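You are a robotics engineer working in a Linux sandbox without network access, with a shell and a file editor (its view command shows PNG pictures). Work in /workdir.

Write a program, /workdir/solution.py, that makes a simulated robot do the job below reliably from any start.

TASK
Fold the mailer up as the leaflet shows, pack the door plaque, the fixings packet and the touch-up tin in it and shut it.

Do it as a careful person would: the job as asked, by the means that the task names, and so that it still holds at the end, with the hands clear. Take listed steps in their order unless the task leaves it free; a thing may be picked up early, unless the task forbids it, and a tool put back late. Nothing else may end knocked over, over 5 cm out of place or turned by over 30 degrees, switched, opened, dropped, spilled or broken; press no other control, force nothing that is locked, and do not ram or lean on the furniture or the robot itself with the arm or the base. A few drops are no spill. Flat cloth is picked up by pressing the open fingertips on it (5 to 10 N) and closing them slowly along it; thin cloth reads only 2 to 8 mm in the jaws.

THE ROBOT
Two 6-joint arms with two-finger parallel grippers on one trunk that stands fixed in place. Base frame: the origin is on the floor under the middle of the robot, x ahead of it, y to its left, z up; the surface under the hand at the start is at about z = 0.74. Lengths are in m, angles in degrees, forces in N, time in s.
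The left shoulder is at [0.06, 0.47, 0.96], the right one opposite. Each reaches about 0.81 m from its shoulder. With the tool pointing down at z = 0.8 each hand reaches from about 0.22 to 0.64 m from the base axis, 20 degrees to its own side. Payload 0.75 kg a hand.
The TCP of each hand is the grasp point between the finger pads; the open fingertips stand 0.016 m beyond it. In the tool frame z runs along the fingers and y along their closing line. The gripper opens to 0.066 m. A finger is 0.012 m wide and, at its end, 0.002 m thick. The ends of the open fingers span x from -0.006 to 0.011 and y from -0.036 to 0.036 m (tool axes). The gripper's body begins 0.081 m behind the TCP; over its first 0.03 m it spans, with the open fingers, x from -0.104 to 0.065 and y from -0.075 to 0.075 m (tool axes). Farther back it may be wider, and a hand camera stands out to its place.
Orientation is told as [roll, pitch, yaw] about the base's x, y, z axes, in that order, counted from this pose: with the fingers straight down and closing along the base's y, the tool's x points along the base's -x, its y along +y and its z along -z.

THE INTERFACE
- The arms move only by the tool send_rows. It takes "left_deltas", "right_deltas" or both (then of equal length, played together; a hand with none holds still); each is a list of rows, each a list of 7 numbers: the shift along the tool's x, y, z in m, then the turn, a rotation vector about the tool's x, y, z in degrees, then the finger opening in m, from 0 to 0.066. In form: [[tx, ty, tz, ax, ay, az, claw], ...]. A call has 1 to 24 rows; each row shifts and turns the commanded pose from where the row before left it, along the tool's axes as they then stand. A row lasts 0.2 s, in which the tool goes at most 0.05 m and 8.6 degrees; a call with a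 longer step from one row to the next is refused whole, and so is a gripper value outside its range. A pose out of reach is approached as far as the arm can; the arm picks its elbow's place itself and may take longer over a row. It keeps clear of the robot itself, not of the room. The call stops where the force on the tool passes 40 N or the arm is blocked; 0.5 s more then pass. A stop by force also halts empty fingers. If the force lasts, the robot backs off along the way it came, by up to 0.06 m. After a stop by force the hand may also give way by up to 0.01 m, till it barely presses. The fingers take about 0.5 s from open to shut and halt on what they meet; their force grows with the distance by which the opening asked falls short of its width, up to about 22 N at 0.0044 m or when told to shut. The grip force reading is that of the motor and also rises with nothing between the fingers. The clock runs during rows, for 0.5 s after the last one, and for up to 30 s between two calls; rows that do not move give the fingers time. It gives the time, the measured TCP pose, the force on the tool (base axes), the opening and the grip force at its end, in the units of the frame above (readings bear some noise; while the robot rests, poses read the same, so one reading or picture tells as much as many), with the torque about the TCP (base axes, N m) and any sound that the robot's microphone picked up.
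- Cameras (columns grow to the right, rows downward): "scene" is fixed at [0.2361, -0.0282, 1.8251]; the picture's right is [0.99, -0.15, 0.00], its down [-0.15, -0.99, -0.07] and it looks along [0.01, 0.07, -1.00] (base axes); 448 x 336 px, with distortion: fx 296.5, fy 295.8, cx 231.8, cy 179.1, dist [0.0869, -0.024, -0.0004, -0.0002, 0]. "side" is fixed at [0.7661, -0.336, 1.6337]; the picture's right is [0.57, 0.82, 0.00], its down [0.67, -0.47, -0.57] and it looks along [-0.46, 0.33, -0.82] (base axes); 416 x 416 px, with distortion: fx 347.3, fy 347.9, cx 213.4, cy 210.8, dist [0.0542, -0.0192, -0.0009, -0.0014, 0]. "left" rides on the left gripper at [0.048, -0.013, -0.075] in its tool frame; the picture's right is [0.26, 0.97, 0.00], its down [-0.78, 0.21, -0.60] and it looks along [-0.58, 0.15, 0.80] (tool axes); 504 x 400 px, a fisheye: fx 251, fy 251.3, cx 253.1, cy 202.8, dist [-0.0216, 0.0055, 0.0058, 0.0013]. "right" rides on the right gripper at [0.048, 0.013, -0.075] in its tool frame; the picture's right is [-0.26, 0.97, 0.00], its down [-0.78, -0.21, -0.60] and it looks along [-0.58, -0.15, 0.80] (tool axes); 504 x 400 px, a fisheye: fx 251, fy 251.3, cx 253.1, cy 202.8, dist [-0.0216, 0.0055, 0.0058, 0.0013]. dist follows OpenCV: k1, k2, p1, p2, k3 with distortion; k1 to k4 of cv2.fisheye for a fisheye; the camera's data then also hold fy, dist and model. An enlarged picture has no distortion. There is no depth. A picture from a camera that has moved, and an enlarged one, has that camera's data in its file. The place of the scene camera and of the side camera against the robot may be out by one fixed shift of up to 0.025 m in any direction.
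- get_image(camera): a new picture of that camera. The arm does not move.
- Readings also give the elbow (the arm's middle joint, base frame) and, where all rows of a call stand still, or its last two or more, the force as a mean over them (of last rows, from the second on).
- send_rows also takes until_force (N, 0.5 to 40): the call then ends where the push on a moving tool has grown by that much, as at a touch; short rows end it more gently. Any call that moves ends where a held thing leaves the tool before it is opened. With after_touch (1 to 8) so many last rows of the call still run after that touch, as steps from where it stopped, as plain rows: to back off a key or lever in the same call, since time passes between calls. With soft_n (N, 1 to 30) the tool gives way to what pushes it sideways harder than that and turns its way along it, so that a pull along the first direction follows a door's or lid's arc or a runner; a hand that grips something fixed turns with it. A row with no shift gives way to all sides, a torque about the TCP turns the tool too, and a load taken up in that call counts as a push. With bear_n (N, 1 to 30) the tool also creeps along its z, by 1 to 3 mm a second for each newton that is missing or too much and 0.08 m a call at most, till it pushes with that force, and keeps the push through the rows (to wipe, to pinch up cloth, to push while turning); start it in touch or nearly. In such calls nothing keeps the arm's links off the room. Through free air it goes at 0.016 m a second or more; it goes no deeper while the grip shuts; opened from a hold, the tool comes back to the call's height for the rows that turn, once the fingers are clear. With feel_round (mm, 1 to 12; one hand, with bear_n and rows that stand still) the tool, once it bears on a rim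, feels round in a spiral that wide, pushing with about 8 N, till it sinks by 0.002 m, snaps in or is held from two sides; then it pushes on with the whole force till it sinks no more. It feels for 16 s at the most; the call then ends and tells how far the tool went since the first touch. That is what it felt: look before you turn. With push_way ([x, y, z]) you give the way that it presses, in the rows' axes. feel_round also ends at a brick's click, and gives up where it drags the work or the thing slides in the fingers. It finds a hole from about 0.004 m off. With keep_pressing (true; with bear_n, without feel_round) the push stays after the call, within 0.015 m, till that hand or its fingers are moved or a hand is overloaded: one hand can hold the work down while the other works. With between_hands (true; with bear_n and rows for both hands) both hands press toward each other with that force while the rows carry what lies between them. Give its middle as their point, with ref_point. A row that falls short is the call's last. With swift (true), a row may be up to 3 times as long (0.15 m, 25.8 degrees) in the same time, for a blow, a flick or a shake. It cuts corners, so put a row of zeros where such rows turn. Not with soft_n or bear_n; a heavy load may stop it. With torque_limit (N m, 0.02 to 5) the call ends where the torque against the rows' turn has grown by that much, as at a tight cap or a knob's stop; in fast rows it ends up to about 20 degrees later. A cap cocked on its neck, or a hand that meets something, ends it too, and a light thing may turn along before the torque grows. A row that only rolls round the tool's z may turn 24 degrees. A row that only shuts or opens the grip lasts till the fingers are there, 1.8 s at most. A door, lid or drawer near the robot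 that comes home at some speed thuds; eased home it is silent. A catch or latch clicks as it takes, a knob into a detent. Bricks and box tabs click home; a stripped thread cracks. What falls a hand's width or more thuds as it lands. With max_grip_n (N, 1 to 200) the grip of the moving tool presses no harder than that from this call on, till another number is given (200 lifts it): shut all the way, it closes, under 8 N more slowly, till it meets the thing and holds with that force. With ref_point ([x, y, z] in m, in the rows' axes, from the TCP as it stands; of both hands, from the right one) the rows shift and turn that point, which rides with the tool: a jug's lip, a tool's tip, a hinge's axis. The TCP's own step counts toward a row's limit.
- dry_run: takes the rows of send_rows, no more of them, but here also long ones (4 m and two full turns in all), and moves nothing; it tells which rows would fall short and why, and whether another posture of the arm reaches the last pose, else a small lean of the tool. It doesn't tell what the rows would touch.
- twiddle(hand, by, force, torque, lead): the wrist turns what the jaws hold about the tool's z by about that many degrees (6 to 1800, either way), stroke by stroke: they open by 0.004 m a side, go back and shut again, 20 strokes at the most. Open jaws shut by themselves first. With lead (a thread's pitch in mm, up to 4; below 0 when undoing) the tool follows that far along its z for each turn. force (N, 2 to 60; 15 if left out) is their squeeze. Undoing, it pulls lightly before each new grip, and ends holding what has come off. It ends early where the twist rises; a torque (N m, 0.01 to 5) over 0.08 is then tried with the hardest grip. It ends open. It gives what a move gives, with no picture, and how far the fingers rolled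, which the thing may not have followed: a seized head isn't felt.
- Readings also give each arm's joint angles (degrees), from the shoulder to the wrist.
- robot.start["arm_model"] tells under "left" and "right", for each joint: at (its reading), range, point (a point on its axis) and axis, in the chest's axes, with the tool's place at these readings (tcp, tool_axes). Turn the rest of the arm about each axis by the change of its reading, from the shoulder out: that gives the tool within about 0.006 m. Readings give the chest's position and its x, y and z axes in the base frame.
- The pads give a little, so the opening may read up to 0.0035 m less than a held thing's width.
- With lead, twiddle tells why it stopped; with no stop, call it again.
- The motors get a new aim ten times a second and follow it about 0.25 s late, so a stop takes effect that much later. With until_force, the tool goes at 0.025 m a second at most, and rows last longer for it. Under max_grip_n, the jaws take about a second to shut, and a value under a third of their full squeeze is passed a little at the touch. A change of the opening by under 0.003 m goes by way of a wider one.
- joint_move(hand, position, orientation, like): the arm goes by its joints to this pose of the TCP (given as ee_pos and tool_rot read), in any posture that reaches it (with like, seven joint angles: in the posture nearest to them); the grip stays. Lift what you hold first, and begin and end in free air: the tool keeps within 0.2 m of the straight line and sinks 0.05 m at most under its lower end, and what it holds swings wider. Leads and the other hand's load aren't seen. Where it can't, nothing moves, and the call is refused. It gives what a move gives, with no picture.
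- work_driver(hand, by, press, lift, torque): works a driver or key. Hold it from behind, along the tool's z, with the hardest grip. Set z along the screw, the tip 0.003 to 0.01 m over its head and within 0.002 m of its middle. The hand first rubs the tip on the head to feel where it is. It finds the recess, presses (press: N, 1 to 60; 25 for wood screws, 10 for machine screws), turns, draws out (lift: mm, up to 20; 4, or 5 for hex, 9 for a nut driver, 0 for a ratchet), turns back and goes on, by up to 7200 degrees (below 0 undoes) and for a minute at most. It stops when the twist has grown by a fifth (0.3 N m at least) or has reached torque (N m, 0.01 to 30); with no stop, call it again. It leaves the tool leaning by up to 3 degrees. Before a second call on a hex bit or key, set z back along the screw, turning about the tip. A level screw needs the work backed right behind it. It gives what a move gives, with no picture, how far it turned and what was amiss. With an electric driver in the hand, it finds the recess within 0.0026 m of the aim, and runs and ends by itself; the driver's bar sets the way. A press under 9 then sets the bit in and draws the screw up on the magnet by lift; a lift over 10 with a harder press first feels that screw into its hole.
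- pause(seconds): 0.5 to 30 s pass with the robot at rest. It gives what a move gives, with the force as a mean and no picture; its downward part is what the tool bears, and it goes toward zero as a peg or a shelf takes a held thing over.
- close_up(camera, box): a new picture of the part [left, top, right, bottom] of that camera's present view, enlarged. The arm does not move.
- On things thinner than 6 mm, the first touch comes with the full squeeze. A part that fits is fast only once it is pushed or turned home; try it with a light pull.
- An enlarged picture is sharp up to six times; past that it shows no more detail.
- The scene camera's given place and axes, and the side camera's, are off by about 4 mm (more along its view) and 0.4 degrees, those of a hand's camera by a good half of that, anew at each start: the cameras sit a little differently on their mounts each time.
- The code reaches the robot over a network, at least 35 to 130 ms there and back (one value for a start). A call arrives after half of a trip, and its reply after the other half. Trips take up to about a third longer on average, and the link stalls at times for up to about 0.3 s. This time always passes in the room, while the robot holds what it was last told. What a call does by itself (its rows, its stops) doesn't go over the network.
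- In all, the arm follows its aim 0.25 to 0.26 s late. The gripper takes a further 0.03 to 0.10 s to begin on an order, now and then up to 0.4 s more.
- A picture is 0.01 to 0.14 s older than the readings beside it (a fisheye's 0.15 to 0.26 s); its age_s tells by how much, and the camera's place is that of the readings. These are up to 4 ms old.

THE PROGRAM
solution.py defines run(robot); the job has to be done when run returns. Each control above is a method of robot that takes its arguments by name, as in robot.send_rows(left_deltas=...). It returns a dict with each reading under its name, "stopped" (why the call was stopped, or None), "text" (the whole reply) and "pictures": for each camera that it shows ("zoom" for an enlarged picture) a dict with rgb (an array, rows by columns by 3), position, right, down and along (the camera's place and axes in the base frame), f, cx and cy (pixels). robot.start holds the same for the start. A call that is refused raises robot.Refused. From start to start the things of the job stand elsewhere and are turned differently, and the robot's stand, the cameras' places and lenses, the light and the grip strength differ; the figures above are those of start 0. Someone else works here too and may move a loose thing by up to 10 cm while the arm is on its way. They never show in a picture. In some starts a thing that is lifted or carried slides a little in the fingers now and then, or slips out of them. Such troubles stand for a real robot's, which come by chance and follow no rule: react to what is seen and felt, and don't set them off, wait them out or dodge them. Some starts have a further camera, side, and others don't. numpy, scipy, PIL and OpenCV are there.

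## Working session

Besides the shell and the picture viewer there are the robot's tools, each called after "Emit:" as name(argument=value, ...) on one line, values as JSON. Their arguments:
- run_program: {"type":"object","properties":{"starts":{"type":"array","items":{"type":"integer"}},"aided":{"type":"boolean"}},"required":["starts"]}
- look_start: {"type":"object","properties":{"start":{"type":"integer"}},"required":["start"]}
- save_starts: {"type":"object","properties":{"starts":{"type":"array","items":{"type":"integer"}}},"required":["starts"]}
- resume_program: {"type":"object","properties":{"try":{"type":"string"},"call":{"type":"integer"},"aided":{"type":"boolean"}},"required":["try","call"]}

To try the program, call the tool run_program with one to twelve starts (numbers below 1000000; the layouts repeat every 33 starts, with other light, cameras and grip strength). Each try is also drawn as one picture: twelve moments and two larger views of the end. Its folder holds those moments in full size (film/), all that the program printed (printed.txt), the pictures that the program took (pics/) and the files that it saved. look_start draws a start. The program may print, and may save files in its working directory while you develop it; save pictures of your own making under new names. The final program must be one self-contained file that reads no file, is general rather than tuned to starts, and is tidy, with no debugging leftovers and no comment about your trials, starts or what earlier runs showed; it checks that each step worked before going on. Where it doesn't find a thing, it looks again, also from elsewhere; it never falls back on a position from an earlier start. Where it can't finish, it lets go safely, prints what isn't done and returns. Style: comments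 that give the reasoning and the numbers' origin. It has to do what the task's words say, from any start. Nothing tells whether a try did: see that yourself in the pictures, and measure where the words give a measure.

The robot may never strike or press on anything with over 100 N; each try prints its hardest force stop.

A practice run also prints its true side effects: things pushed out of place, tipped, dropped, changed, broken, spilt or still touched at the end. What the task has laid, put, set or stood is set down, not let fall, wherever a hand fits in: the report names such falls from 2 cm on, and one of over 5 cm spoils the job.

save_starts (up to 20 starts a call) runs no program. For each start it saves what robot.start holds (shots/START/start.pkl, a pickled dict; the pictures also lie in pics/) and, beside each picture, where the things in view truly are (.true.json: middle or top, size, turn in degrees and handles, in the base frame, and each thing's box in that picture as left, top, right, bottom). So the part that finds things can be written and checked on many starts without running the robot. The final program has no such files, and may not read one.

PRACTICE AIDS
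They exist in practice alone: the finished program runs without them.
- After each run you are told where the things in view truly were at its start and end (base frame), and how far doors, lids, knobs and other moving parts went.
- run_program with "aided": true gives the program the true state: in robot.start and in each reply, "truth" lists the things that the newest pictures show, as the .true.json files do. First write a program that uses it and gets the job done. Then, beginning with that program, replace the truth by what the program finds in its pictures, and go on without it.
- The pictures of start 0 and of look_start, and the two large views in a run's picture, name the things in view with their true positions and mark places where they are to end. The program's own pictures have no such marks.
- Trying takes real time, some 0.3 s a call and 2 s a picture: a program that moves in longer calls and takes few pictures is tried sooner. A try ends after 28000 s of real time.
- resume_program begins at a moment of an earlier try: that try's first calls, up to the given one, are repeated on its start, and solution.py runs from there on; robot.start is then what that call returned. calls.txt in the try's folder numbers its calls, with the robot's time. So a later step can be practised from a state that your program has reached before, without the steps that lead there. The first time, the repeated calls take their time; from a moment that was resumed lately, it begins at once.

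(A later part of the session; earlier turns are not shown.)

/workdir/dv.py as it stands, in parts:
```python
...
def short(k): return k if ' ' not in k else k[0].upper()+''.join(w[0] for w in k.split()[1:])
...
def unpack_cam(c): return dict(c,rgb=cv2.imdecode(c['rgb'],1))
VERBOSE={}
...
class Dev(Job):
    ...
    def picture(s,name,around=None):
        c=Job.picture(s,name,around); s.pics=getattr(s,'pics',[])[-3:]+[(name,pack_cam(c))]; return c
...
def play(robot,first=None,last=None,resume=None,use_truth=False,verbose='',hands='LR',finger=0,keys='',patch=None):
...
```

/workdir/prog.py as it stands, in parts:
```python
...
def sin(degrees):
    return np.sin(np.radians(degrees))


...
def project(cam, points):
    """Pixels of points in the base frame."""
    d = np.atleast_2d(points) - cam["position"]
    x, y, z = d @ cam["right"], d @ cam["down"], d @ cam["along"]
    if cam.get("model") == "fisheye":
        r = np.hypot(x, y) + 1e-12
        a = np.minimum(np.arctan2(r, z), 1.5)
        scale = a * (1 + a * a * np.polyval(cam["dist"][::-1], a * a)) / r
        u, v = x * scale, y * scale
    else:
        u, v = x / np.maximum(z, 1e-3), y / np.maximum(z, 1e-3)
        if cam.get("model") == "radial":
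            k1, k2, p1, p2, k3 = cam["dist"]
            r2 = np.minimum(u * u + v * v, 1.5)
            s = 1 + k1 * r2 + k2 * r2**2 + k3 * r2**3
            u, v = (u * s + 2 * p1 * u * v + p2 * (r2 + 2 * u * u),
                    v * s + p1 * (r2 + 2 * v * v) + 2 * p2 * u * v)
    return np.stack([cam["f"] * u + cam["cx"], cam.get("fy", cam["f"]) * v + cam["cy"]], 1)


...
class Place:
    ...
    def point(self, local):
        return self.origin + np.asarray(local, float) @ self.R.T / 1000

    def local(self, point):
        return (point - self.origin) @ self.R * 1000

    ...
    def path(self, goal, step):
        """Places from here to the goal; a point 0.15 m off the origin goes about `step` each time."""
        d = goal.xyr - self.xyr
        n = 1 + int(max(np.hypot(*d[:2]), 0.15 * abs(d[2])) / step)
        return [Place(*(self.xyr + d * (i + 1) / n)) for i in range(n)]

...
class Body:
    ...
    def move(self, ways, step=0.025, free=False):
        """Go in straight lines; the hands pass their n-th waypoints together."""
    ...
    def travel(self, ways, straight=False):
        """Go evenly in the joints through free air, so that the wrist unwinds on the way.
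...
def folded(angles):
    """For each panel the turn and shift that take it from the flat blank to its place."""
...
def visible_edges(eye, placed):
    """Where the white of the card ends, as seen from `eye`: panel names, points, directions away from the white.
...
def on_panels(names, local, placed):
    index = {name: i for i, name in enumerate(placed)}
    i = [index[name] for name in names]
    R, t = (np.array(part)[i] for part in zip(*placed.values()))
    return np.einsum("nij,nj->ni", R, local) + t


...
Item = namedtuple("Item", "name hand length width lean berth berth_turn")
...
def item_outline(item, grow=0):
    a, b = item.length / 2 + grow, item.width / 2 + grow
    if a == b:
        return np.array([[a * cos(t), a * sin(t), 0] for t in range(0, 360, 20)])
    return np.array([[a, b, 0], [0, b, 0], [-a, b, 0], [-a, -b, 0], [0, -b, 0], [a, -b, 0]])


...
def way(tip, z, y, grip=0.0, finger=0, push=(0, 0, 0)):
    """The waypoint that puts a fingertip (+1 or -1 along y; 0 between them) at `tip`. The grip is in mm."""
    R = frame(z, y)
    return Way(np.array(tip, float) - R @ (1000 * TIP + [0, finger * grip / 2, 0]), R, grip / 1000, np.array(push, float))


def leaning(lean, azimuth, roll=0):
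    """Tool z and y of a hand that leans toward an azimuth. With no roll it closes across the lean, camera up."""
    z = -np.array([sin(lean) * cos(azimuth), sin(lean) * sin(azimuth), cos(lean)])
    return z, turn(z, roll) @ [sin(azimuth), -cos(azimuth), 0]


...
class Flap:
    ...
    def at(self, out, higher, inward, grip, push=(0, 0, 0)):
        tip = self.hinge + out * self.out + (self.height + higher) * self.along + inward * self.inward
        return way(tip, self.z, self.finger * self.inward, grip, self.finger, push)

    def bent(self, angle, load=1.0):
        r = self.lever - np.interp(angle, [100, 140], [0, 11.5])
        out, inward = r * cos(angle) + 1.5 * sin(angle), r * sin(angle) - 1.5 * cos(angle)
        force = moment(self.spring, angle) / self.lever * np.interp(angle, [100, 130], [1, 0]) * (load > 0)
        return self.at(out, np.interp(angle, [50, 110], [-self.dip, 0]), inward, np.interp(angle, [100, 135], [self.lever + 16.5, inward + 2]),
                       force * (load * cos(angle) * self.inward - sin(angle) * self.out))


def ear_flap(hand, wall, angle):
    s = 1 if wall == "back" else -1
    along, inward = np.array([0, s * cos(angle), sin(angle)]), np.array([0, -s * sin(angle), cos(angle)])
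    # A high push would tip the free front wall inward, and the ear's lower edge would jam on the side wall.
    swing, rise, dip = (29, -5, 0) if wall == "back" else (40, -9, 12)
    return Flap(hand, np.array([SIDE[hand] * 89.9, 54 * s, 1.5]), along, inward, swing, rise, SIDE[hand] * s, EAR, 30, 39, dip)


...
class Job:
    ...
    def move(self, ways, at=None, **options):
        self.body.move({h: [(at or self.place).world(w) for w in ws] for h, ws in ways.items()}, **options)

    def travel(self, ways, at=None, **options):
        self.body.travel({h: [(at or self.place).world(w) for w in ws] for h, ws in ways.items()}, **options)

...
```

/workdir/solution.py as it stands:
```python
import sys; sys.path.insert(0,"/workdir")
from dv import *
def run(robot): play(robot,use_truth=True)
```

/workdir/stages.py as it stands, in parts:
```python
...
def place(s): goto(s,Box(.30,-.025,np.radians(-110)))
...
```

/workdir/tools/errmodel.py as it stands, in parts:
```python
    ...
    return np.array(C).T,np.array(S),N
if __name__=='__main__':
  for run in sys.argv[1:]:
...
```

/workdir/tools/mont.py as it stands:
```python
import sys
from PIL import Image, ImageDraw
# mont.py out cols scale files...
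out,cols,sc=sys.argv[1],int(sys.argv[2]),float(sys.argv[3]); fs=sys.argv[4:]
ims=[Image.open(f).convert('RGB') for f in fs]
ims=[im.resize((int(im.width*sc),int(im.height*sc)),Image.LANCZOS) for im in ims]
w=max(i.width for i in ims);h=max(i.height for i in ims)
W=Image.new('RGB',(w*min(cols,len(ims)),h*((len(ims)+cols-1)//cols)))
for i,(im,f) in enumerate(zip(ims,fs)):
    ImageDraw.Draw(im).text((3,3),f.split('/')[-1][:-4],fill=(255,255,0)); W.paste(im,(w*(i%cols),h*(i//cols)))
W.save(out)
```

```bash
cd /workdir; grep -v "^==" runs/103_start22/log.txt | cut -c1-170; echo; grep -v "^==" runs/103_start8/log.txt | sed -n '/raise_front/,$p'| cut -c1-170
```

```text
#1 survey:1142 3s moved[-137,60,2] err[ 1.4 -2.8  0.2]  sup[221,242]
#2 calibrate:1169 20s moved[-1,3,0] err[ 1.  -2.8  0.1]  sup[175,209]
misfit [2.1 3.2 3.3 3.3 4.9 1.4 1.7 2.4 1.  1.3 2.1] gauge [ 2.3 -0.9 -0. ] scene [ 0.2 -0.2 -0.2  2.1 -0.9  7. ]
  left [ 0.4 -0.3 -0.6 -1.3 -1.3 -0.1] [-5.6 -3.1 -3.9]
  right [ 1.4 -0.1 -0.3 -3.8  0.8 -0.3] [ 3.4  2.9 -4.1]
#3 plaque scene [465,416,144] 0.84 [ 1.5 -0.   0. ]
#4 packet scene [320,-134,157] 0.48 [ 0.9  3.9 -5.8]
#5 up tin scene [600,-44,1] 0.71 [ 0.8 -0.9  0. ]
#6 packet right None 0.00 
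#7 packet left None 0.00 
#8 plaque left [469,420,144] 0.69 [5. 4. 0.]
#9 packet right None 0.00 
#10 packet scene [320,-134,157] 0.41 [ 0.9  3.9 -5.8]
#11 packet right None 0.00 
#12 packet left None 0.00 
#13 packet scene [320,-134,157] 0.38 [ 0.9  3.9 -5.8]
#14 packet right [322,-139,160] 0.57 [ 2.9 -1.1 -2.9]
#15 packet right [322,-137,163] 0.34 [2.9 0.9 0.5]
#16 up tin right [610,-35,10] 0.77 [10.8  8.1  0. ]
#17 drag_blank:1355 108s moved[0,0,0] err[-0.   0.3 -0. ]  sup[184,190]
#18 drag_blank:1362 121s moved[2,15,1] err[-1.5  0.4 -0. ]  sup[168,170]
#19 drag_blank:1355 122s moved[0,0,0] err[-1.5  0.2 -0. ]  sup[162,166]
#20 drag_blank:1362 128s moved[1,6,0] err[-1.5  0.5 -0.1]  sup[151,154]
#21 pry_wing:1368 131s moved[0,0,0] err[-0.9  0.3 -0. ]  sup[274,285]
#22 pry_wing:1377 144s moved[0,2,0] err[-1.   0.3  0. ] Rw=2(-0) sup[276,282]
#23 pry_wing:1377 151s moved[0,0,0] err[-1.1  0.3  0.1] Rw=17(-0) sup[262,275]
#24 lift_back:1394 174s moved[0,0,0] err[-1.   0.4 -0. ] back=23(-1) Rw=17(-0) lid=0(+1) sup[345,391]
#25 pinch_back:1406 193s moved[0,0,0] err[-1.3  0.7 -0. ] Rw=3(+14) back=57(+1) sup[221,284]
#26 carry_forward:1415 200s moved[4,-5,0] err[-1.   0.2 -0. ] back=54(+1) sup[288,317]
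#27 crease_front:1428 217s moved[3,0,-1] err[-1.   0.3  0.1] back=54(+1) front=29(-1) sup[291,309]
#28 raise_front:1445 236s moved[2,2,-1] err[-0.9  0.2  0.1] front=87(-1) back=89(+0) Rfe=-15(+2) Lfe=-15(+1) sup[263,360]
#29 fold_ear:1461 253s moved[4,1,1] err[-1.  -0.1 -0. ] Lfe=80(+0) sup[289,421]
#30 fold_ear:1461 268s moved[0,0,0] err[-0.7  0.2  0. ] Lbe=91(+0) sup[298,418]
#31 hook_side:1473 277s moved[5,-4,1] err[-1.   0.2 -0. ] Li=6(-1) Lt=7(-0) Lo=9(+1) sup[287,372]
   >> roll_side:1484 283.4 ['stopped in row 7 (left hand): the held thing left the tool; the commanded pose is now the measured one']
#32 roll_side:1485 285s moved[0,1,0] err[-0.4  0.1  0.2] TILT1 Lfe=89(-10) Li=105(+3) Lo=90(+1) Lt=68(+4) sup[181,259]
#33 click_side:1494 288s moved[0,2,-1] err[-0.4 -0.1  0. ] Li=110(-5) sup[159,256]
   >> click_side:1498 291.4 ['heard: click, click']
#34 click_side:1502 294s moved[0,0,0] err[-0.2  0.2 -0. ] Li=102(-3) Lt=78(+4) sup[162,271]
#35 hand_over:1517 299s moved[2,-5,1] err[ 0.8 -0.1  0.1] TILT1 front=83(-1) back=87(+1) sup[262,390]
#36 slide:1525 304s moved[1,-6,-1] err[-0.7  0.4  0.1]  sup[236,341]
#37 fold_ear:1461 322s moved[0,-1,0] err[-0.8  0.5  0.2]  sup[213,305]
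#38 fold_ear:1461 343s moved[-1,1,1] err[-0.8 -0.2  0.1] Rfe=88(+1) sup[252,419]
#39 hook_side:1473 352s moved[1,1,0] err[-1.  -0.3  0.2] TILT1 Ri=6(-1) Rt=7(-2) Ro=11(+2) sup[265,420]
   >> roll_side:1484 358.9 ['stopped in row 8 (right hand): the held thing left the tool; the commanded pose is now the measured one']
#40 roll_side:1485 360s moved[0,3,2] err[-0.7  1.9  0.7] TILT2 Ri=107(+1) Rt=70(+3) Ro=90(-1) sup[128,327]
#41 click_side:1494 364s moved[1,2,1] err[-0.8  2.1  0.1]  sup[160,264]
   >> click_side:1498 366.4 ['heard: click, click']
#42 click_side:1502 369s moved[0,0,0] err[-1.5  0.2  0. ] Rt=78(+5) Ri=102(-3) sup[142,295]
#43 slide:1525 374s moved[-1,-1,-2] err[-0.8 -0.4  0.1]  sup[170,323]
#44 crease_tuck:1554 396s moved[0,-1,0] err[-0.2 -1.   0.1] lid=-18(+0) tuck=42(+7) sup[222,417]
#45 fold_wing:1568 422s moved[0,-1,0] err[-1.2 -0.8  0.2] TILT1 Rw=94(-1) lid=-18(+2) sup[221,419]
#46 slide:1525 426s moved[0,1,0] err[-0.9 -0.9  0. ]  sup[223,422]
#47 right_wing:1585 430s moved[1,-2,-1] err[-0.8 -0.7  0.4]  sup[289,551]
#48 plaque left [298,356,22] 0.80 [-3.5  5.4  2.1]
#49 pack:1332 459s moved[0,0,0] err[-1.1 -0.4  0.1]  sup[254,596]
#50 packet right [500,-358,149] 0.80 [4.6 1.5 0.5]
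#51 pack:1332 488s moved[-12,1,3] err[-0.6 -0.4  0.1] Rw=75(+19) sup[264,658]
#52 up tin right None 0.00 
#53 up tin scene [384,-418,0] 0.73 [0.1 1.4 0. ]
#54 up tin right None 0.00 
#55 up tin scene [384,-418,0] 0.73 [0.1 1.4 0. ]
#56 up tin right None 0.00 
#57 up tin scene [384,-418,0] 0.74 [0.1 1.4 0. ]
#58 up tin right None 0.00 
#59 up tin scene [384,-418,0] 0.75 [0.1 1.4 0. ]
#60 up tin right None 0.00 
#61 up tin scene [384,-418,0] 0.73 [0.1 1.4 0. ]
#62 up tin right None 0.00 
#63 up tin scene [384,-418,1] 0.73 [0.1 1.9 0. ]
FAILED Trouble('the touch-up tin could not be picked up')
  File "/workdir/prog.py", line 1340, in pack_items
    self.pack(item)
    ~~~~~~~~~^^^^^^
  File "/workdir/prog.py", line 1314, in pack
    stance = self.pick(item, [(item.lean, 0)])
  File "/workdir/prog.py", line 1263, in pick
    raise Trouble(f"the {item.name} could not be picked up")

wall 954 {'send_rows': 660, 'close_up': 43, 'get_image': 193, 'pause': 23}

#17 raise_front:1445 181s moved[1,3,-1] err[ 0.1 -1.1  0. ] front=87(-0) back=89(-0) Rfe=-15(+3) Lfe=-15(+3) sup[234,346]
#18 fold_ear:1461 198s moved[3,0,1] err[-0.1 -0.8 -0. ] Lfe=87(-0) sup[264,382]
#19 fold_ear:1461 212s moved[0,0,0] err[ 0.1 -0.4 -0. ] Lbe=89(+0) sup[311,375]
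#20 hook_side:1473 222s moved[3,-4,2] err[ 0.2 -0.4  0. ] Li=7(-1) Lt=8(-2) Lo=10(+2) sup[262,304]
   >> roll_side:1484 228.7 ['stopped in row 10 (left hand): the held thing left the tool; the commanded pose is now the measured one']
#21 roll_side:1485 230s moved[-2,2,-1] err[ 0.3 -1.6  0.3] TILT1 Li=101(+7) Lo=89(+1) Lt=72(+0) sup[155,263]
#22 click_side:1494 233s moved[0,0,0] err[ 0.4 -1.6  0.3] Li=110(-9) sup[140,215]
   >> click_side:1498 235.8 ['heard: click, click']
#23 click_side:1502 238s moved[0,0,0] err[ 0.5 -1.5  0.3] Li=100(-1) Lt=79(+3) sup[150,236]
#24 hand_over:1517 244s moved[1,-5,2] err[-0.3 -1.1  0.3] TILT1 back=86(-0) front=83(-0) sup[248,403]
#25 slide:1525 248s moved[-6,-1,-2] err[ 0.1 -0.9  0.1]  sup[242,338]
#26 fold_ear:1461 267s moved[0,0,0] err[-0.1 -0.6  0.1]  sup[251,332]
#27 fold_ear:1461 288s moved[-1,1,1] err[ 0.2 -0.8  0.1] Rfe=89(+1) sup[265,444]
#28 hook_side:1473 297s moved[3,-4,-1] err[-0.2 -0.1  0. ] Ri=7(+1) Rt=8(-1) Ro=12(+0) sup[278,402]
   >> roll_side:1484 303.2 ['stopped in row 7 (right hand): the held thing left the tool; the commanded pose is now the measured one']
#29 roll_side:1485 305s moved[0,1,1] err[-0.8  1.8  0.5] TILT1 Ri=103(+5) Ro=90(-0) Rt=71(-1) sup[127,269]
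#30 click_side:1494 308s moved[0,1,1] err[0.2 1.  0.2] Ri=111(-8) sup[141,238]
   >> click_side:1498 311.5 ['heard: click, click']
#31 click_side:1502 314s moved[0,0,0] err[-0.3  0.5  0.1] Ri=101(-2) Rt=79(+3) sup[137,238]
#32 slide:1525 320s moved[0,0,-1] err[-0.1 -0.   0. ]  sup[180,303]
#33 crease_tuck:1554 341s moved[-1,-1,0] err[ 0.8 -0.3  0.1] lid=-19(+0) tuck=44(+11) sup[235,450]
#34 fold_wing:1568 366s moved[0,-1,0] err[ 0.5 -0.7  0.2] Rw=93(+2) lid=-21(+1) sup[272,569]
#35 slide:1525 370s moved[-1,2,0] err[ 0.6 -1.3  0.2]  sup[252,517]
#36 right_wing:1585 374s moved[1,-2,-1] err[ 0.6 -1.5  0.3]  sup[307,646]
#37 plaque left [298,360,90] 0.63 [ 0.1  1.3 -0.3]
#38 pack:1332 403s moved[-1,-2,1] err[ 0.3 -2.5  0.1]  sup[268,646]
#39 packet right None 0.00 
#40 packet scene [577,-376,0] 0.59 [-0.4  3.5  4.7]
#41 packet right None 0.00 
#42 packet scene [577,-376,0] 0.58 [-0.4  3.5  4.7]
#43 packet right None 0.00 
#44 packet scene [577,-376,0] 0.58 [-0.4  3.5  4.7]
#45 packet right None 0.00 
#46 packet scene [577,-376,0] 0.57 [-0.4  3.5  4.7]
#47 packet right None 0.00 
#48 packet scene [577,-376,0] 0.58 [-0.4  3.5  4.7]
#49 packet right None 0.00 
#50 packet scene [577,-376,0] 0.57 [-0.4  3.5  4.7]
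FAILED Trouble('the fixings packet could not be picked up')
  File "/workdir/prog.py", line 1340, in pack_items
    self.pack(item)
    ~~~~~~~~~^^^^^^
  File "/workdir/prog.py", line 1314, in pack
    stance = self.pick(item, [(item.lean, 0)])
  File "/workdir/prog.py", line 1263, in pick
    raise Trouble(f"the {item.name} could not be picked up")

wall 860 {'send_rows': 604, 'close_up': 39, 'get_image': 166, 'pause': 26}
```

```bash
cd /workdir; cat > tools/items.py <<'E'
import sys,glob,pickle; sys.path.insert(0,'/workdir')
from dv import *
def show(fs,out,cols=4,sc=.7):
    ims=[]
    for f in fs:
        d=pickle.load(open(f,'rb')); n,c=d['pics'][-1]; c=unpack_cam(c); im=c['rgb'].copy(); it=Item(*d['item'])
        if d['truth']: cv2.polylines(im,[np.round(project(c,d['truth'].point(item_outline(it)+[0,0,16]))).astype(np.int32)],True,(0,255,0),1)
        cv2.putText(im,f[5:-4],(3,14),0,.5,(255,255,0)); ims.append(cv2.resize(im,(int(504*sc),int(400*sc)),interpolation=cv2.INTER_AREA))
    while len(ims)%cols: ims.append(0*ims[0])
    cv2.imwrite(out,np.vstack([np.hstack(ims[i:i+cols]) for i in range(0,len(ims),cols)])[...,::-1])
if __name__=='__main__': show(sys.argv[2:],sys.argv[1])
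E
python3 tools/items.py view/a.png runs/103_start22/item0{08,09,15,16,48,50,52}.pkl runs/103_start8/item039.pkl
```

```text
(no output)
```

View /workdir/view/a.png

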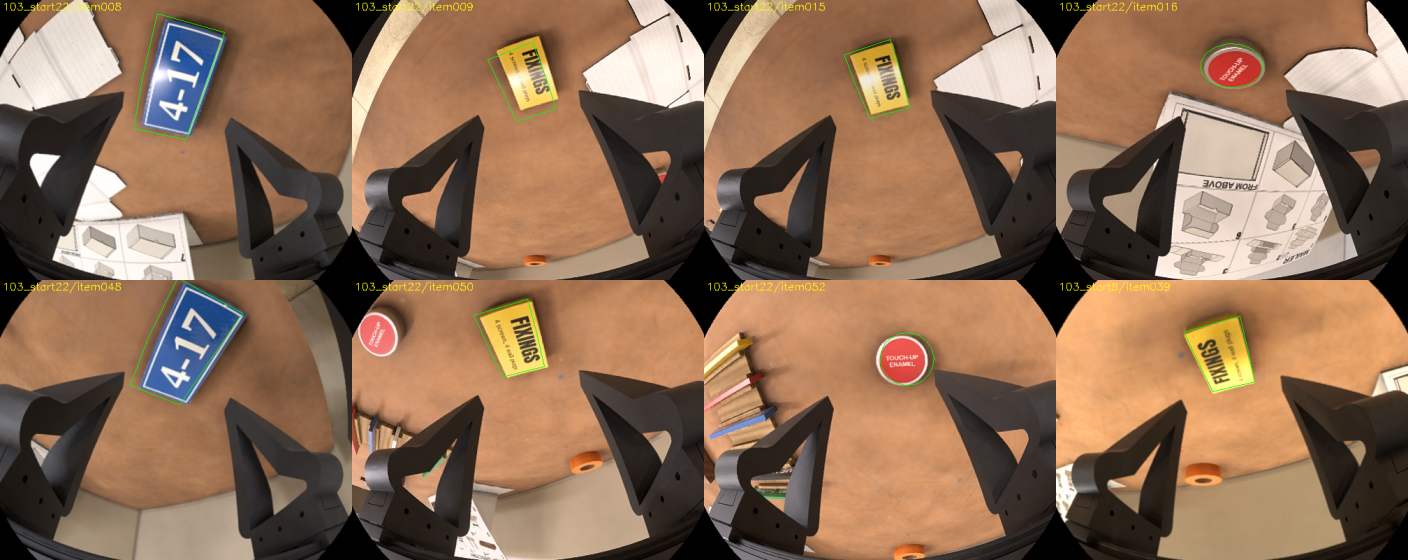

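```bash
cd /workdir; grep -h "raise_front\|fold_ear\|click\|roll" runs/103_start{3,14,27}/log.txt | cut -c1-150; ls runs/103_start{3,14}/pics | grep 000.*png; cat > /tmp/x1.py <<'E'
import sys; sys.path.insert(0,"/workdir")
from dv import *
def P(self):
    VERBOSE['in']=['']
    hand,wall='left','front'; via=[way((-120, -70, 140), *leaning(25, 190, 50), 40)]
    name, flap = f"{hand} {wall} ear", ear_flap(hand, wall, self.angle[wall])
    start = min(self.angle.get(name, 0), 0); behind = 39 * sin(start) - 16
    self.travel({hand: via + [flap.at(100, 50, -10, 40)]})
    self.move({hand: [flap.at(95, 40, -10, 40), flap.at(70, 15, behind - 2, 40), flap.at(42, -flap.dip, behind, 40)]}, free=True)
    A=(*np.linspace(start - 5, 40, 10), *range(50, 151, 10), 156)
    for a,b in ((0,5),(5,10),(10,13),(13,16),(16,19),(19,22)):
        self.move({hand: [flap.bent(x) for x in A[a:b]]}); print(A[b-1]); self.picture('left')
        if 'side' in self.fixed: self.picture('side',self.place.point(np.array([[-160,-100,0],[-60,0,70]])))
def run(robot): play(robot,first='raise_front',resume='103_start3',use_truth=True,hands='L',finger=1,keys='front Lfe Lo back',patch=P)
E
cp /tmp/x1.py solution.py
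```

```text
#20 raise_front:1445 204s moved[0,3,-1] err[-0.5  0.2  0.1] back=88(-0) front=87(-0) Rfe=-15(+3) Lfe=-15(+3) sup[256,329]
== raise_front 135
#21 fold_ear:1461 222s moved[9,1,4] err[-0.9 -0.5  0. ] Lfe=33(+54) sup[283,395]
    self.fold_ear("left", "front", via=[way((-120, -70, 140), *leaning(25, 190, 50), 40)])
  File "/workdir/prog.py", line 1462, in fold_ear
#18 raise_front:1445 190s moved[-1,-1,-1] err[-0.1 -1.   0. ] front=86(+0) back=87(-1) Rfe=-14(-0) Lfe=-14(+2) sup[225,310]
== raise_front 128
#19 fold_ear:1461 207s moved[12,1,4] err[ 0.1 -1.3 -0. ] Lfe=61(+16) sup[312,402]
    self.fold_ear("left", "front", via=[way((-120, -70, 140), *leaning(25, 190, 50), 40)])
  File "/workdir/prog.py", line 1462, in fold_ear
#16 raise_front:1445 179s moved[1,5,-2] err[ 0.4 -0.7 -0.1] front=86(-0) back=90(+0) Rfe=-13(+0) Lfe=-13(+1) sup[239,320]
== raise_front 117
#17 fold_ear:1461 196s moved[5,0,2] err[ 0.1 -0.8 -0. ] Lfe=77(+1) sup[326,472]
#18 fold_ear:1461 210s moved[0,-1,0] err[ 0.4 -0.6 -0. ] Lbe=92(-1) sup[372,492]
#20 roll_side:1485 228s moved[-1,1,0] err[ 0.5 -0.1  0. ] Lfe=90(-13) Li=120(-12) Lo=90(+4) Lt=51(+22) sup[238,362]
#21 click_side:1494 231s moved[-1,2,-1] err[ 0.6 -0.4  0. ] Lt=59(-8) sup[214,320]
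FAILED Trouble("the left wall's tabs do not click")
    self.click_side("left")
  File "/workdir/prog.py", line 1500, in click_side
    raise Trouble(f"the {hand} wall's tabs do not click")
000_left.png
000_right.png
000_scene.png
000_side.png
000_left.png
000_right.png
000_scene.png
000_side.png
```

Emit:
resume_program(try="103_start3", call=135, aided=true)

```text
start 3: the program ran to its end; ended at 220 s after 20 calls; force stops 0; side effects: mailer front is still touched; mailer left front ear is still touched; mailer back is still touched; mailer lid is still touched; mailer right dust is still touched; picture: runs/104_start3/film.png
truly, at the start (base frame, m): mailer middle [0.31, -0.024, 0.741], turned -67.0 degrees; door plaque middle [0.455, 0.358, 0.748], turned -46.0 degrees; mailer inside top [0.313, -0.023, 0.743], turned -67.0 degrees; fixings packet middle [0.566, -0.276, 0.748], turned -33.0 degrees; touch-up tin middle [0.415, -0.314, 0.748], turned -36.0 degrees; mailer right inner wall middle [0.387, -0.206, 0.741], turned to 0.0 degrees (shut 90.0, open 0.0); mailer right wall top middle [0.373, -0.173, 0.741], turned to 0.0 degrees (shut 90.0, open 0.0); mailer right outer wall middle [0.359, -0.14, 0.741], turned to -0.0 degrees (shut 90.0, open 0.0); mailer right front ear middle [0.276, -0.162, 0.741], turned to -0.0 degrees (shut 90.0, open 0.0); mailer right back ear middle [0.432, -0.096, 0.741], turned to 0.0 degrees (shut 90.0, open 0.0); mailer left outer wall middle [0.261, 0.092, 0.741], turned to -0.0 degrees (shut 90.0, open 0.0); mailer front wall middle [0.23, -0.058, 0.741], turned to 0.0 degrees (shut 90.0, open 0.0); mailer left wall top middle [0.247, 0.125, 0.741], turned to 0.0 degrees (shut 90.0,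 open 0.0); mailer right lid wing middle [0.509, -0.055, 0.741], turned to 0.0 degrees (shut 90.0, open 0.0); mailer left back ear middle [0.344, 0.114, 0.741], turned to 0.0 degrees (shut 90.0, open 0.0); mailer back wall middle [0.39, 0.009, 0.741], turned to -0.0 degrees (shut 90.0, open 0.0)
truly, at the end (base frame, m): mailer middle [0.384, -0.003, 0.741], turned -91.0 degrees; door plaque middle [0.303, 0.36, 0.748], turned -92.0 degrees; mailer inside top [0.388, -0.004, 0.743], turned -91.0 degrees; fixings packet middle [0.498, -0.362, 0.748], turned 31.0 degrees; touch-up tin middle [0.396, -0.439, 0.748], turned -60.0 degrees; mailer left front ear middle [0.356, 0.08, 0.772], turned to 107.7 degrees (shut 90.0, open 0.0); mailer right back ear middle [0.436, -0.119, 0.773], turned to 0.9 degrees (shut 90.0, open 0.0); mailer right lid wing middle [0.44, -0.111, 0.859], turned to 8.2 degrees (shut 90.0, open 0.0); mailer left outer wall middle [0.387, 0.123, 0.742], turned to 0.0 degrees (shut 90.0, open 0.0); mailer left wall top middle [0.388, 0.158, 0.742], turned to 0.2 degrees (shut 90.0, open 0.0); mailer right outer wall middle [0.381, -0.129, 0.742], turned to 0.3 degrees (shut 90.0, open 0.0); mailer left back ear middle [0.442, 0.109, 0.773], turned to 0.1 degrees (shut 90.0, open 0.0); mailer back wall middle [0.439, -0.005, 0.774], turned to 88.3 degrees (shut 90.0, open 0.0); mailer front wall middle [0.332, -0.002, 0.774], turned to 92.7 degrees (shut 90.0, open 0.0); mailer right wall top middle [0.38, -0.165, 0.742], turned to 0.1 degrees (shut 90.0, open 0.0); mailer lid middle [0.446, -0.005, 0.859], turned to -4.9 degrees (shut 90.0, open 0.0)
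truly, parts that move: mailer right inner wall turns from 90 (shut) to 0 (open) degrees: 0 at the start, 0 to 0 on the way, -0 at the end; mailer right wall top turns from 90 (shut) to 0 (open) degrees: 0 at the start, 0 to 0.2 on the way, 0.1 at the end; mailer right outer wall turns from 90 (shut) to 0 (open) degrees: -0 at the start, -0 to 0.5 on the way, 0.3 at the end; mailer right front ear turns from 90 (shut) to 0 (open) degrees: -0 at the start, -37.5 to 0.1 on the way, -15.4 at the end; mailer right back ear turns from 90 (shut) to 0 (open) degrees: 0 at the start, 0 to 1.4 on the way, 0.9 at the end; mailer left outer wall turns from 90 (shut) to 0 (open) degrees: -0 at the start, -0 to 1 on the way, 0 at the end; mailer front wall turns from 90 (shut) to 0 (open) degrees: 0 at the start, 0 to 151.3 on the way, 92.7 at the end; mailer left wall top turns from 90 (shut) to 0 (open) degrees: 0 at the start, 0 to 0.3 on the way, 0.2 at the end
     209s L[-186.1  -66.4   85.4] e[3,2,4] g40.6 F[2,2,4] back=87.9 Lfe=-15.4 
     211s L[-134.6  -74.5   23.3] e[-3,7,5] g39.1 F[-20,-12,18] Lfe=-5.6 Lo=0 back=88.1 
     212s L[-127.   -54.    19.3] e[2,-1,0] g55.1 F[-3,-11,7] Lfe=27.9 Lo=0 back=88.2 
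6.444444444444446
     214s L[-117.3  -34.6   21.1] e[3,-3,0] g54.9 F[-5,-11,6] Lfe=52.9 Lo=0 back=88.2 
40.0
     215s L[-100.2  -24.    26.2] e[4,-4,1] g54.9 F[-7,-10,6] Lfe=77.4 Lo=0 back=88.2 
70
     217s L[-78.9 -22.6  29.2] e[5,-5,-2] g54.9 F[-5,-5,2] Lfe=102.8 Lo=0 back=88.2 front=82.8 
100
     218s L[-76.  -33.4  29.3] e[-5,-3,-3] g32.5 F[-26,-21,14] Lfe=105.5 Lo=0 back=88 front=92.7 
130
     220s L[-72.2 -43.1  25.8] e[-7,-2,-6] g18.9 F[-24,-14,13] Lfe=107.7 Lo=0 back=88.3 front=92.7 
156
```

```bash
cd /workdir; d=$(ls -d runs/104*); python3 tools/mont.py view/a.png 6 0.55 $(ls $d/pics/*_left.png | tail -6) $(ls $d/pics/*_zoom.png | tail -6)
```

```text
(no output)
```

View /workdir/view/a.png

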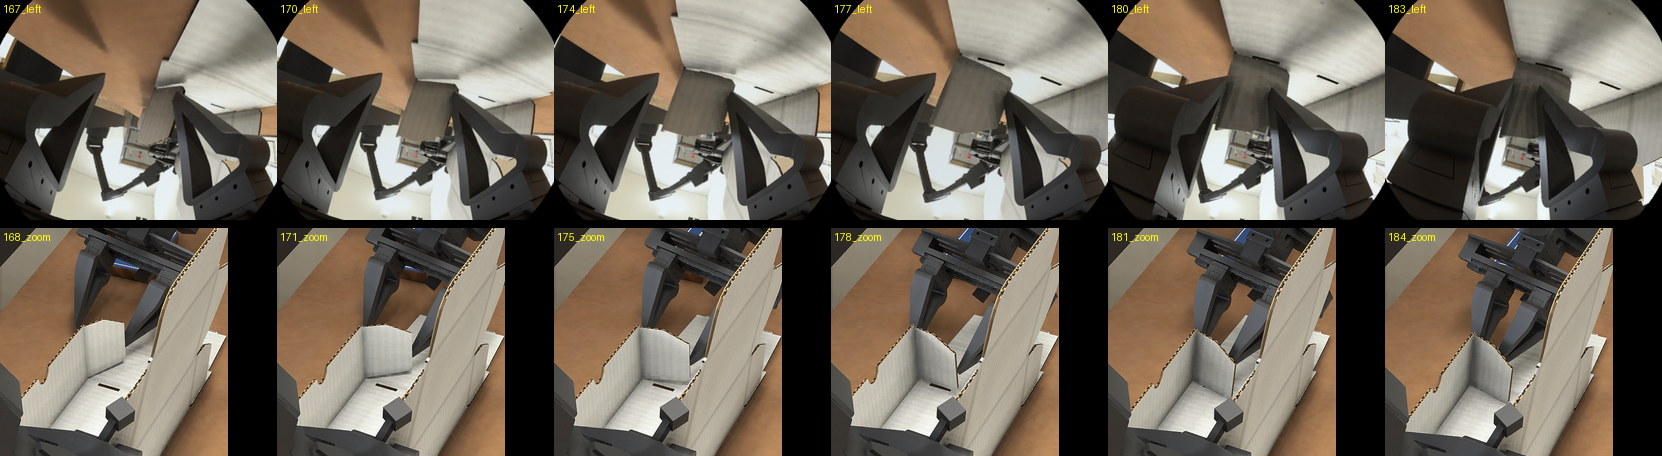

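```bash
cd /workdir; cat > tools/looks.py <<'E'
import sys,glob,pickle; sys.path.insert(0,'/workdir')
from dv import *
def draw(c,place,angles,col=(0,255,0),im=None):
    im=c['rgb'].copy() if im is None else im; pl=folded(angles); n,l,o=visible_edges(place.local(c['position']),pl)
    for u in project(c,place.point(on_panels(n,l,pl))): cv2.circle(im,tuple(np.round(np.clip(u,-9,999)).astype(int).tolist()),1,col,-1)
    return im
def show(fs,out,sc=.8,model=True):
    rows=[]
    for f in fs:
        d=pickle.load(open(f,'rb')); ims=[]
        for n,c in d['pics']:
            c=unpack_cam(c); im=draw(c,d['place'],d['angles']) if model else c['rgb'].copy()
            cv2.putText(im,f[5:-4],(3,14),0,.5,(255,0,0)); ims.append(cv2.resize(im,(int(504*sc),int(400*sc)),interpolation=cv2.INTER_AREA))
        while len(ims)<3: ims.append(0*ims[0])
        rows.append(np.hstack(ims[:3]))
    cv2.imwrite(out,np.vstack(rows)[...,::-1])
if __name__=='__main__': show(sys.argv[3:],'view/a.png',float(sys.argv[1]),int(sys.argv[2]))
E
python3 tools/looks.py 1 0 runs/103_start27/look02{0,1}.pkl; python3 - <<'E'
import sys; sys.path.insert(0,'/workdir')
from dv import *
for r,ks in(('103_start27',(16,17,18,19,20,21)),('103_start22',(28,29,30,31,32,33,34)),('103_start8',(17,18,19,20,21,22,23))):
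    for k in ks:
        d=pickle.load(open(f'/workdir/runs/{r}/look{k:03d}.pkl','rb')); print(r,d['where'],{short(a):d['now'].get(a) for a in('front','back','left front ear','left back ear','left outer','left top','left inner')})
E
```

```text
103_start27 raise_front:1445 {'front': 86.2, 'back': 89.8, 'Lfe': -13.3, 'Lbe': None, 'Lo': None, 'Lt': None, 'Li': None}
103_start27 fold_ear:1461 {'front': None, 'back': 89.6, 'Lfe': 76.8, 'Lbe': None, 'Lo': 0.0, 'Lt': 0.1, 'Li': -0.1}
103_start27 fold_ear:1461 {'front': None, 'back': 90.0, 'Lfe': None, 'Lbe': 91.9, 'Lo': None, 'Lt': 0.1, 'Li': -0.1}
103_start27 hook_side:1473 {'front': None, 'back': 86.6, 'Lfe': None, 'Lbe': 91.9, 'Lo': 11.0, 'Lt': 8.8, 'Li': 8.1}
103_start27 roll_side:1485 {'front': 80.5, 'back': 88.3, 'Lfe': 89.9, 'Lbe': 90.1, 'Lo': 90.3, 'Lt': 50.8, 'Li': 120.4}
103_start27 click_side:1494 {'front': 80.6, 'back': 88.5, 'Lfe': 89.9, 'Lbe': 89.9, 'Lo': 90.4, 'Lt': 59.2, 'Li': 120.4}
103_start22 raise_front:1445 {'front': 86.6, 'back': 89.3, 'Lfe': -15.0, 'Lbe': None, 'Lo': None, 'Lt': None, 'Li': None}
103_start22 fold_ear:1461 {'front': None, 'back': 88.5, 'Lfe': 79.5, 'Lbe': None, 'Lo': 0.0, 'Lt': 0.5, 'Li': -0.1}
103_start22 fold_ear:1461 {'front': None, 'back': 88.7, 'Lfe': None, 'Lbe': 91.1, 'Lo': 0.0, 'Lt': 0.5, 'Li': -0.1}
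103_start22 hook_side:1473 {'front': None, 'back': 84.4, 'Lfe': None, 'Lbe': None, 'Lo': 9.3, 'Lt': 6.9, 'Li': 6.4}
103_start22 roll_side:1485 {'front': 82.5, 'back': 88.6, 'Lfe': 89.4, 'Lbe': 89.5, 'Lo': 89.5, 'Lt': 67.6, 'Li': 105.1}
103_start22 click_side:1494 {'front': 82.4, 'back': 88.6, 'Lfe': 89.7, 'Lbe': 89.7, 'Lo': 90.1, 'Lt': 69.6, 'Li': 110.4}
103_start22 click_side:1502 {'front': None, 'back': 88.9, 'Lfe': 89.4, 'Lbe': 89.5, 'Lo': 89.7, 'Lt': 77.7, 'Li': 101.5}
103_start8 raise_front:1445 {'front': 86.7, 'back': 89.1, 'Lfe': -15.3, 'Lbe': None, 'Lo': None, 'Lt': None, 'Li': None}
103_start8 fold_ear:1461 {'front': None, 'back': 89.0, 'Lfe': 87.3, 'Lbe': None, 'Lo': 0.0, 'Lt': 0.2, 'Li': -0.0}
103_start8 fold_ear:1461 {'front': None, 'back': 89.3, 'Lfe': None, 'Lbe': 88.9, 'Lo': 0.0, 'Lt': 0.2, 'Li': -0.0}
103_start8 hook_side:1473 {'front': None, 'back': 84.5, 'Lfe': None, 'Lbe': None, 'Lo': 9.5, 'Lt': 8.0, 'Li': 7.4}
103_start8 roll_side:1485 {'front': 83.0, 'back': 87.6, 'Lfe': 89.4, 'Lbe': 89.4, 'Lo': 89.4, 'Lt': 71.5, 'Li': 100.8}
103_start8 click_side:1494 {'front': 83.1, 'back': 87.2, 'Lfe': 89.5, 'Lbe': 89.5, 'Lo': 89.9, 'Lt': 70.5, 'Li': 109.6}
103_start8 click_side:1502 {'front': 83.1, 'back': 87.3, 'Lfe': 89.4, 'Lbe': 89.5, 'Lo': 89.6, 'Lt': 79.0, 'Li': 100.2}
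```

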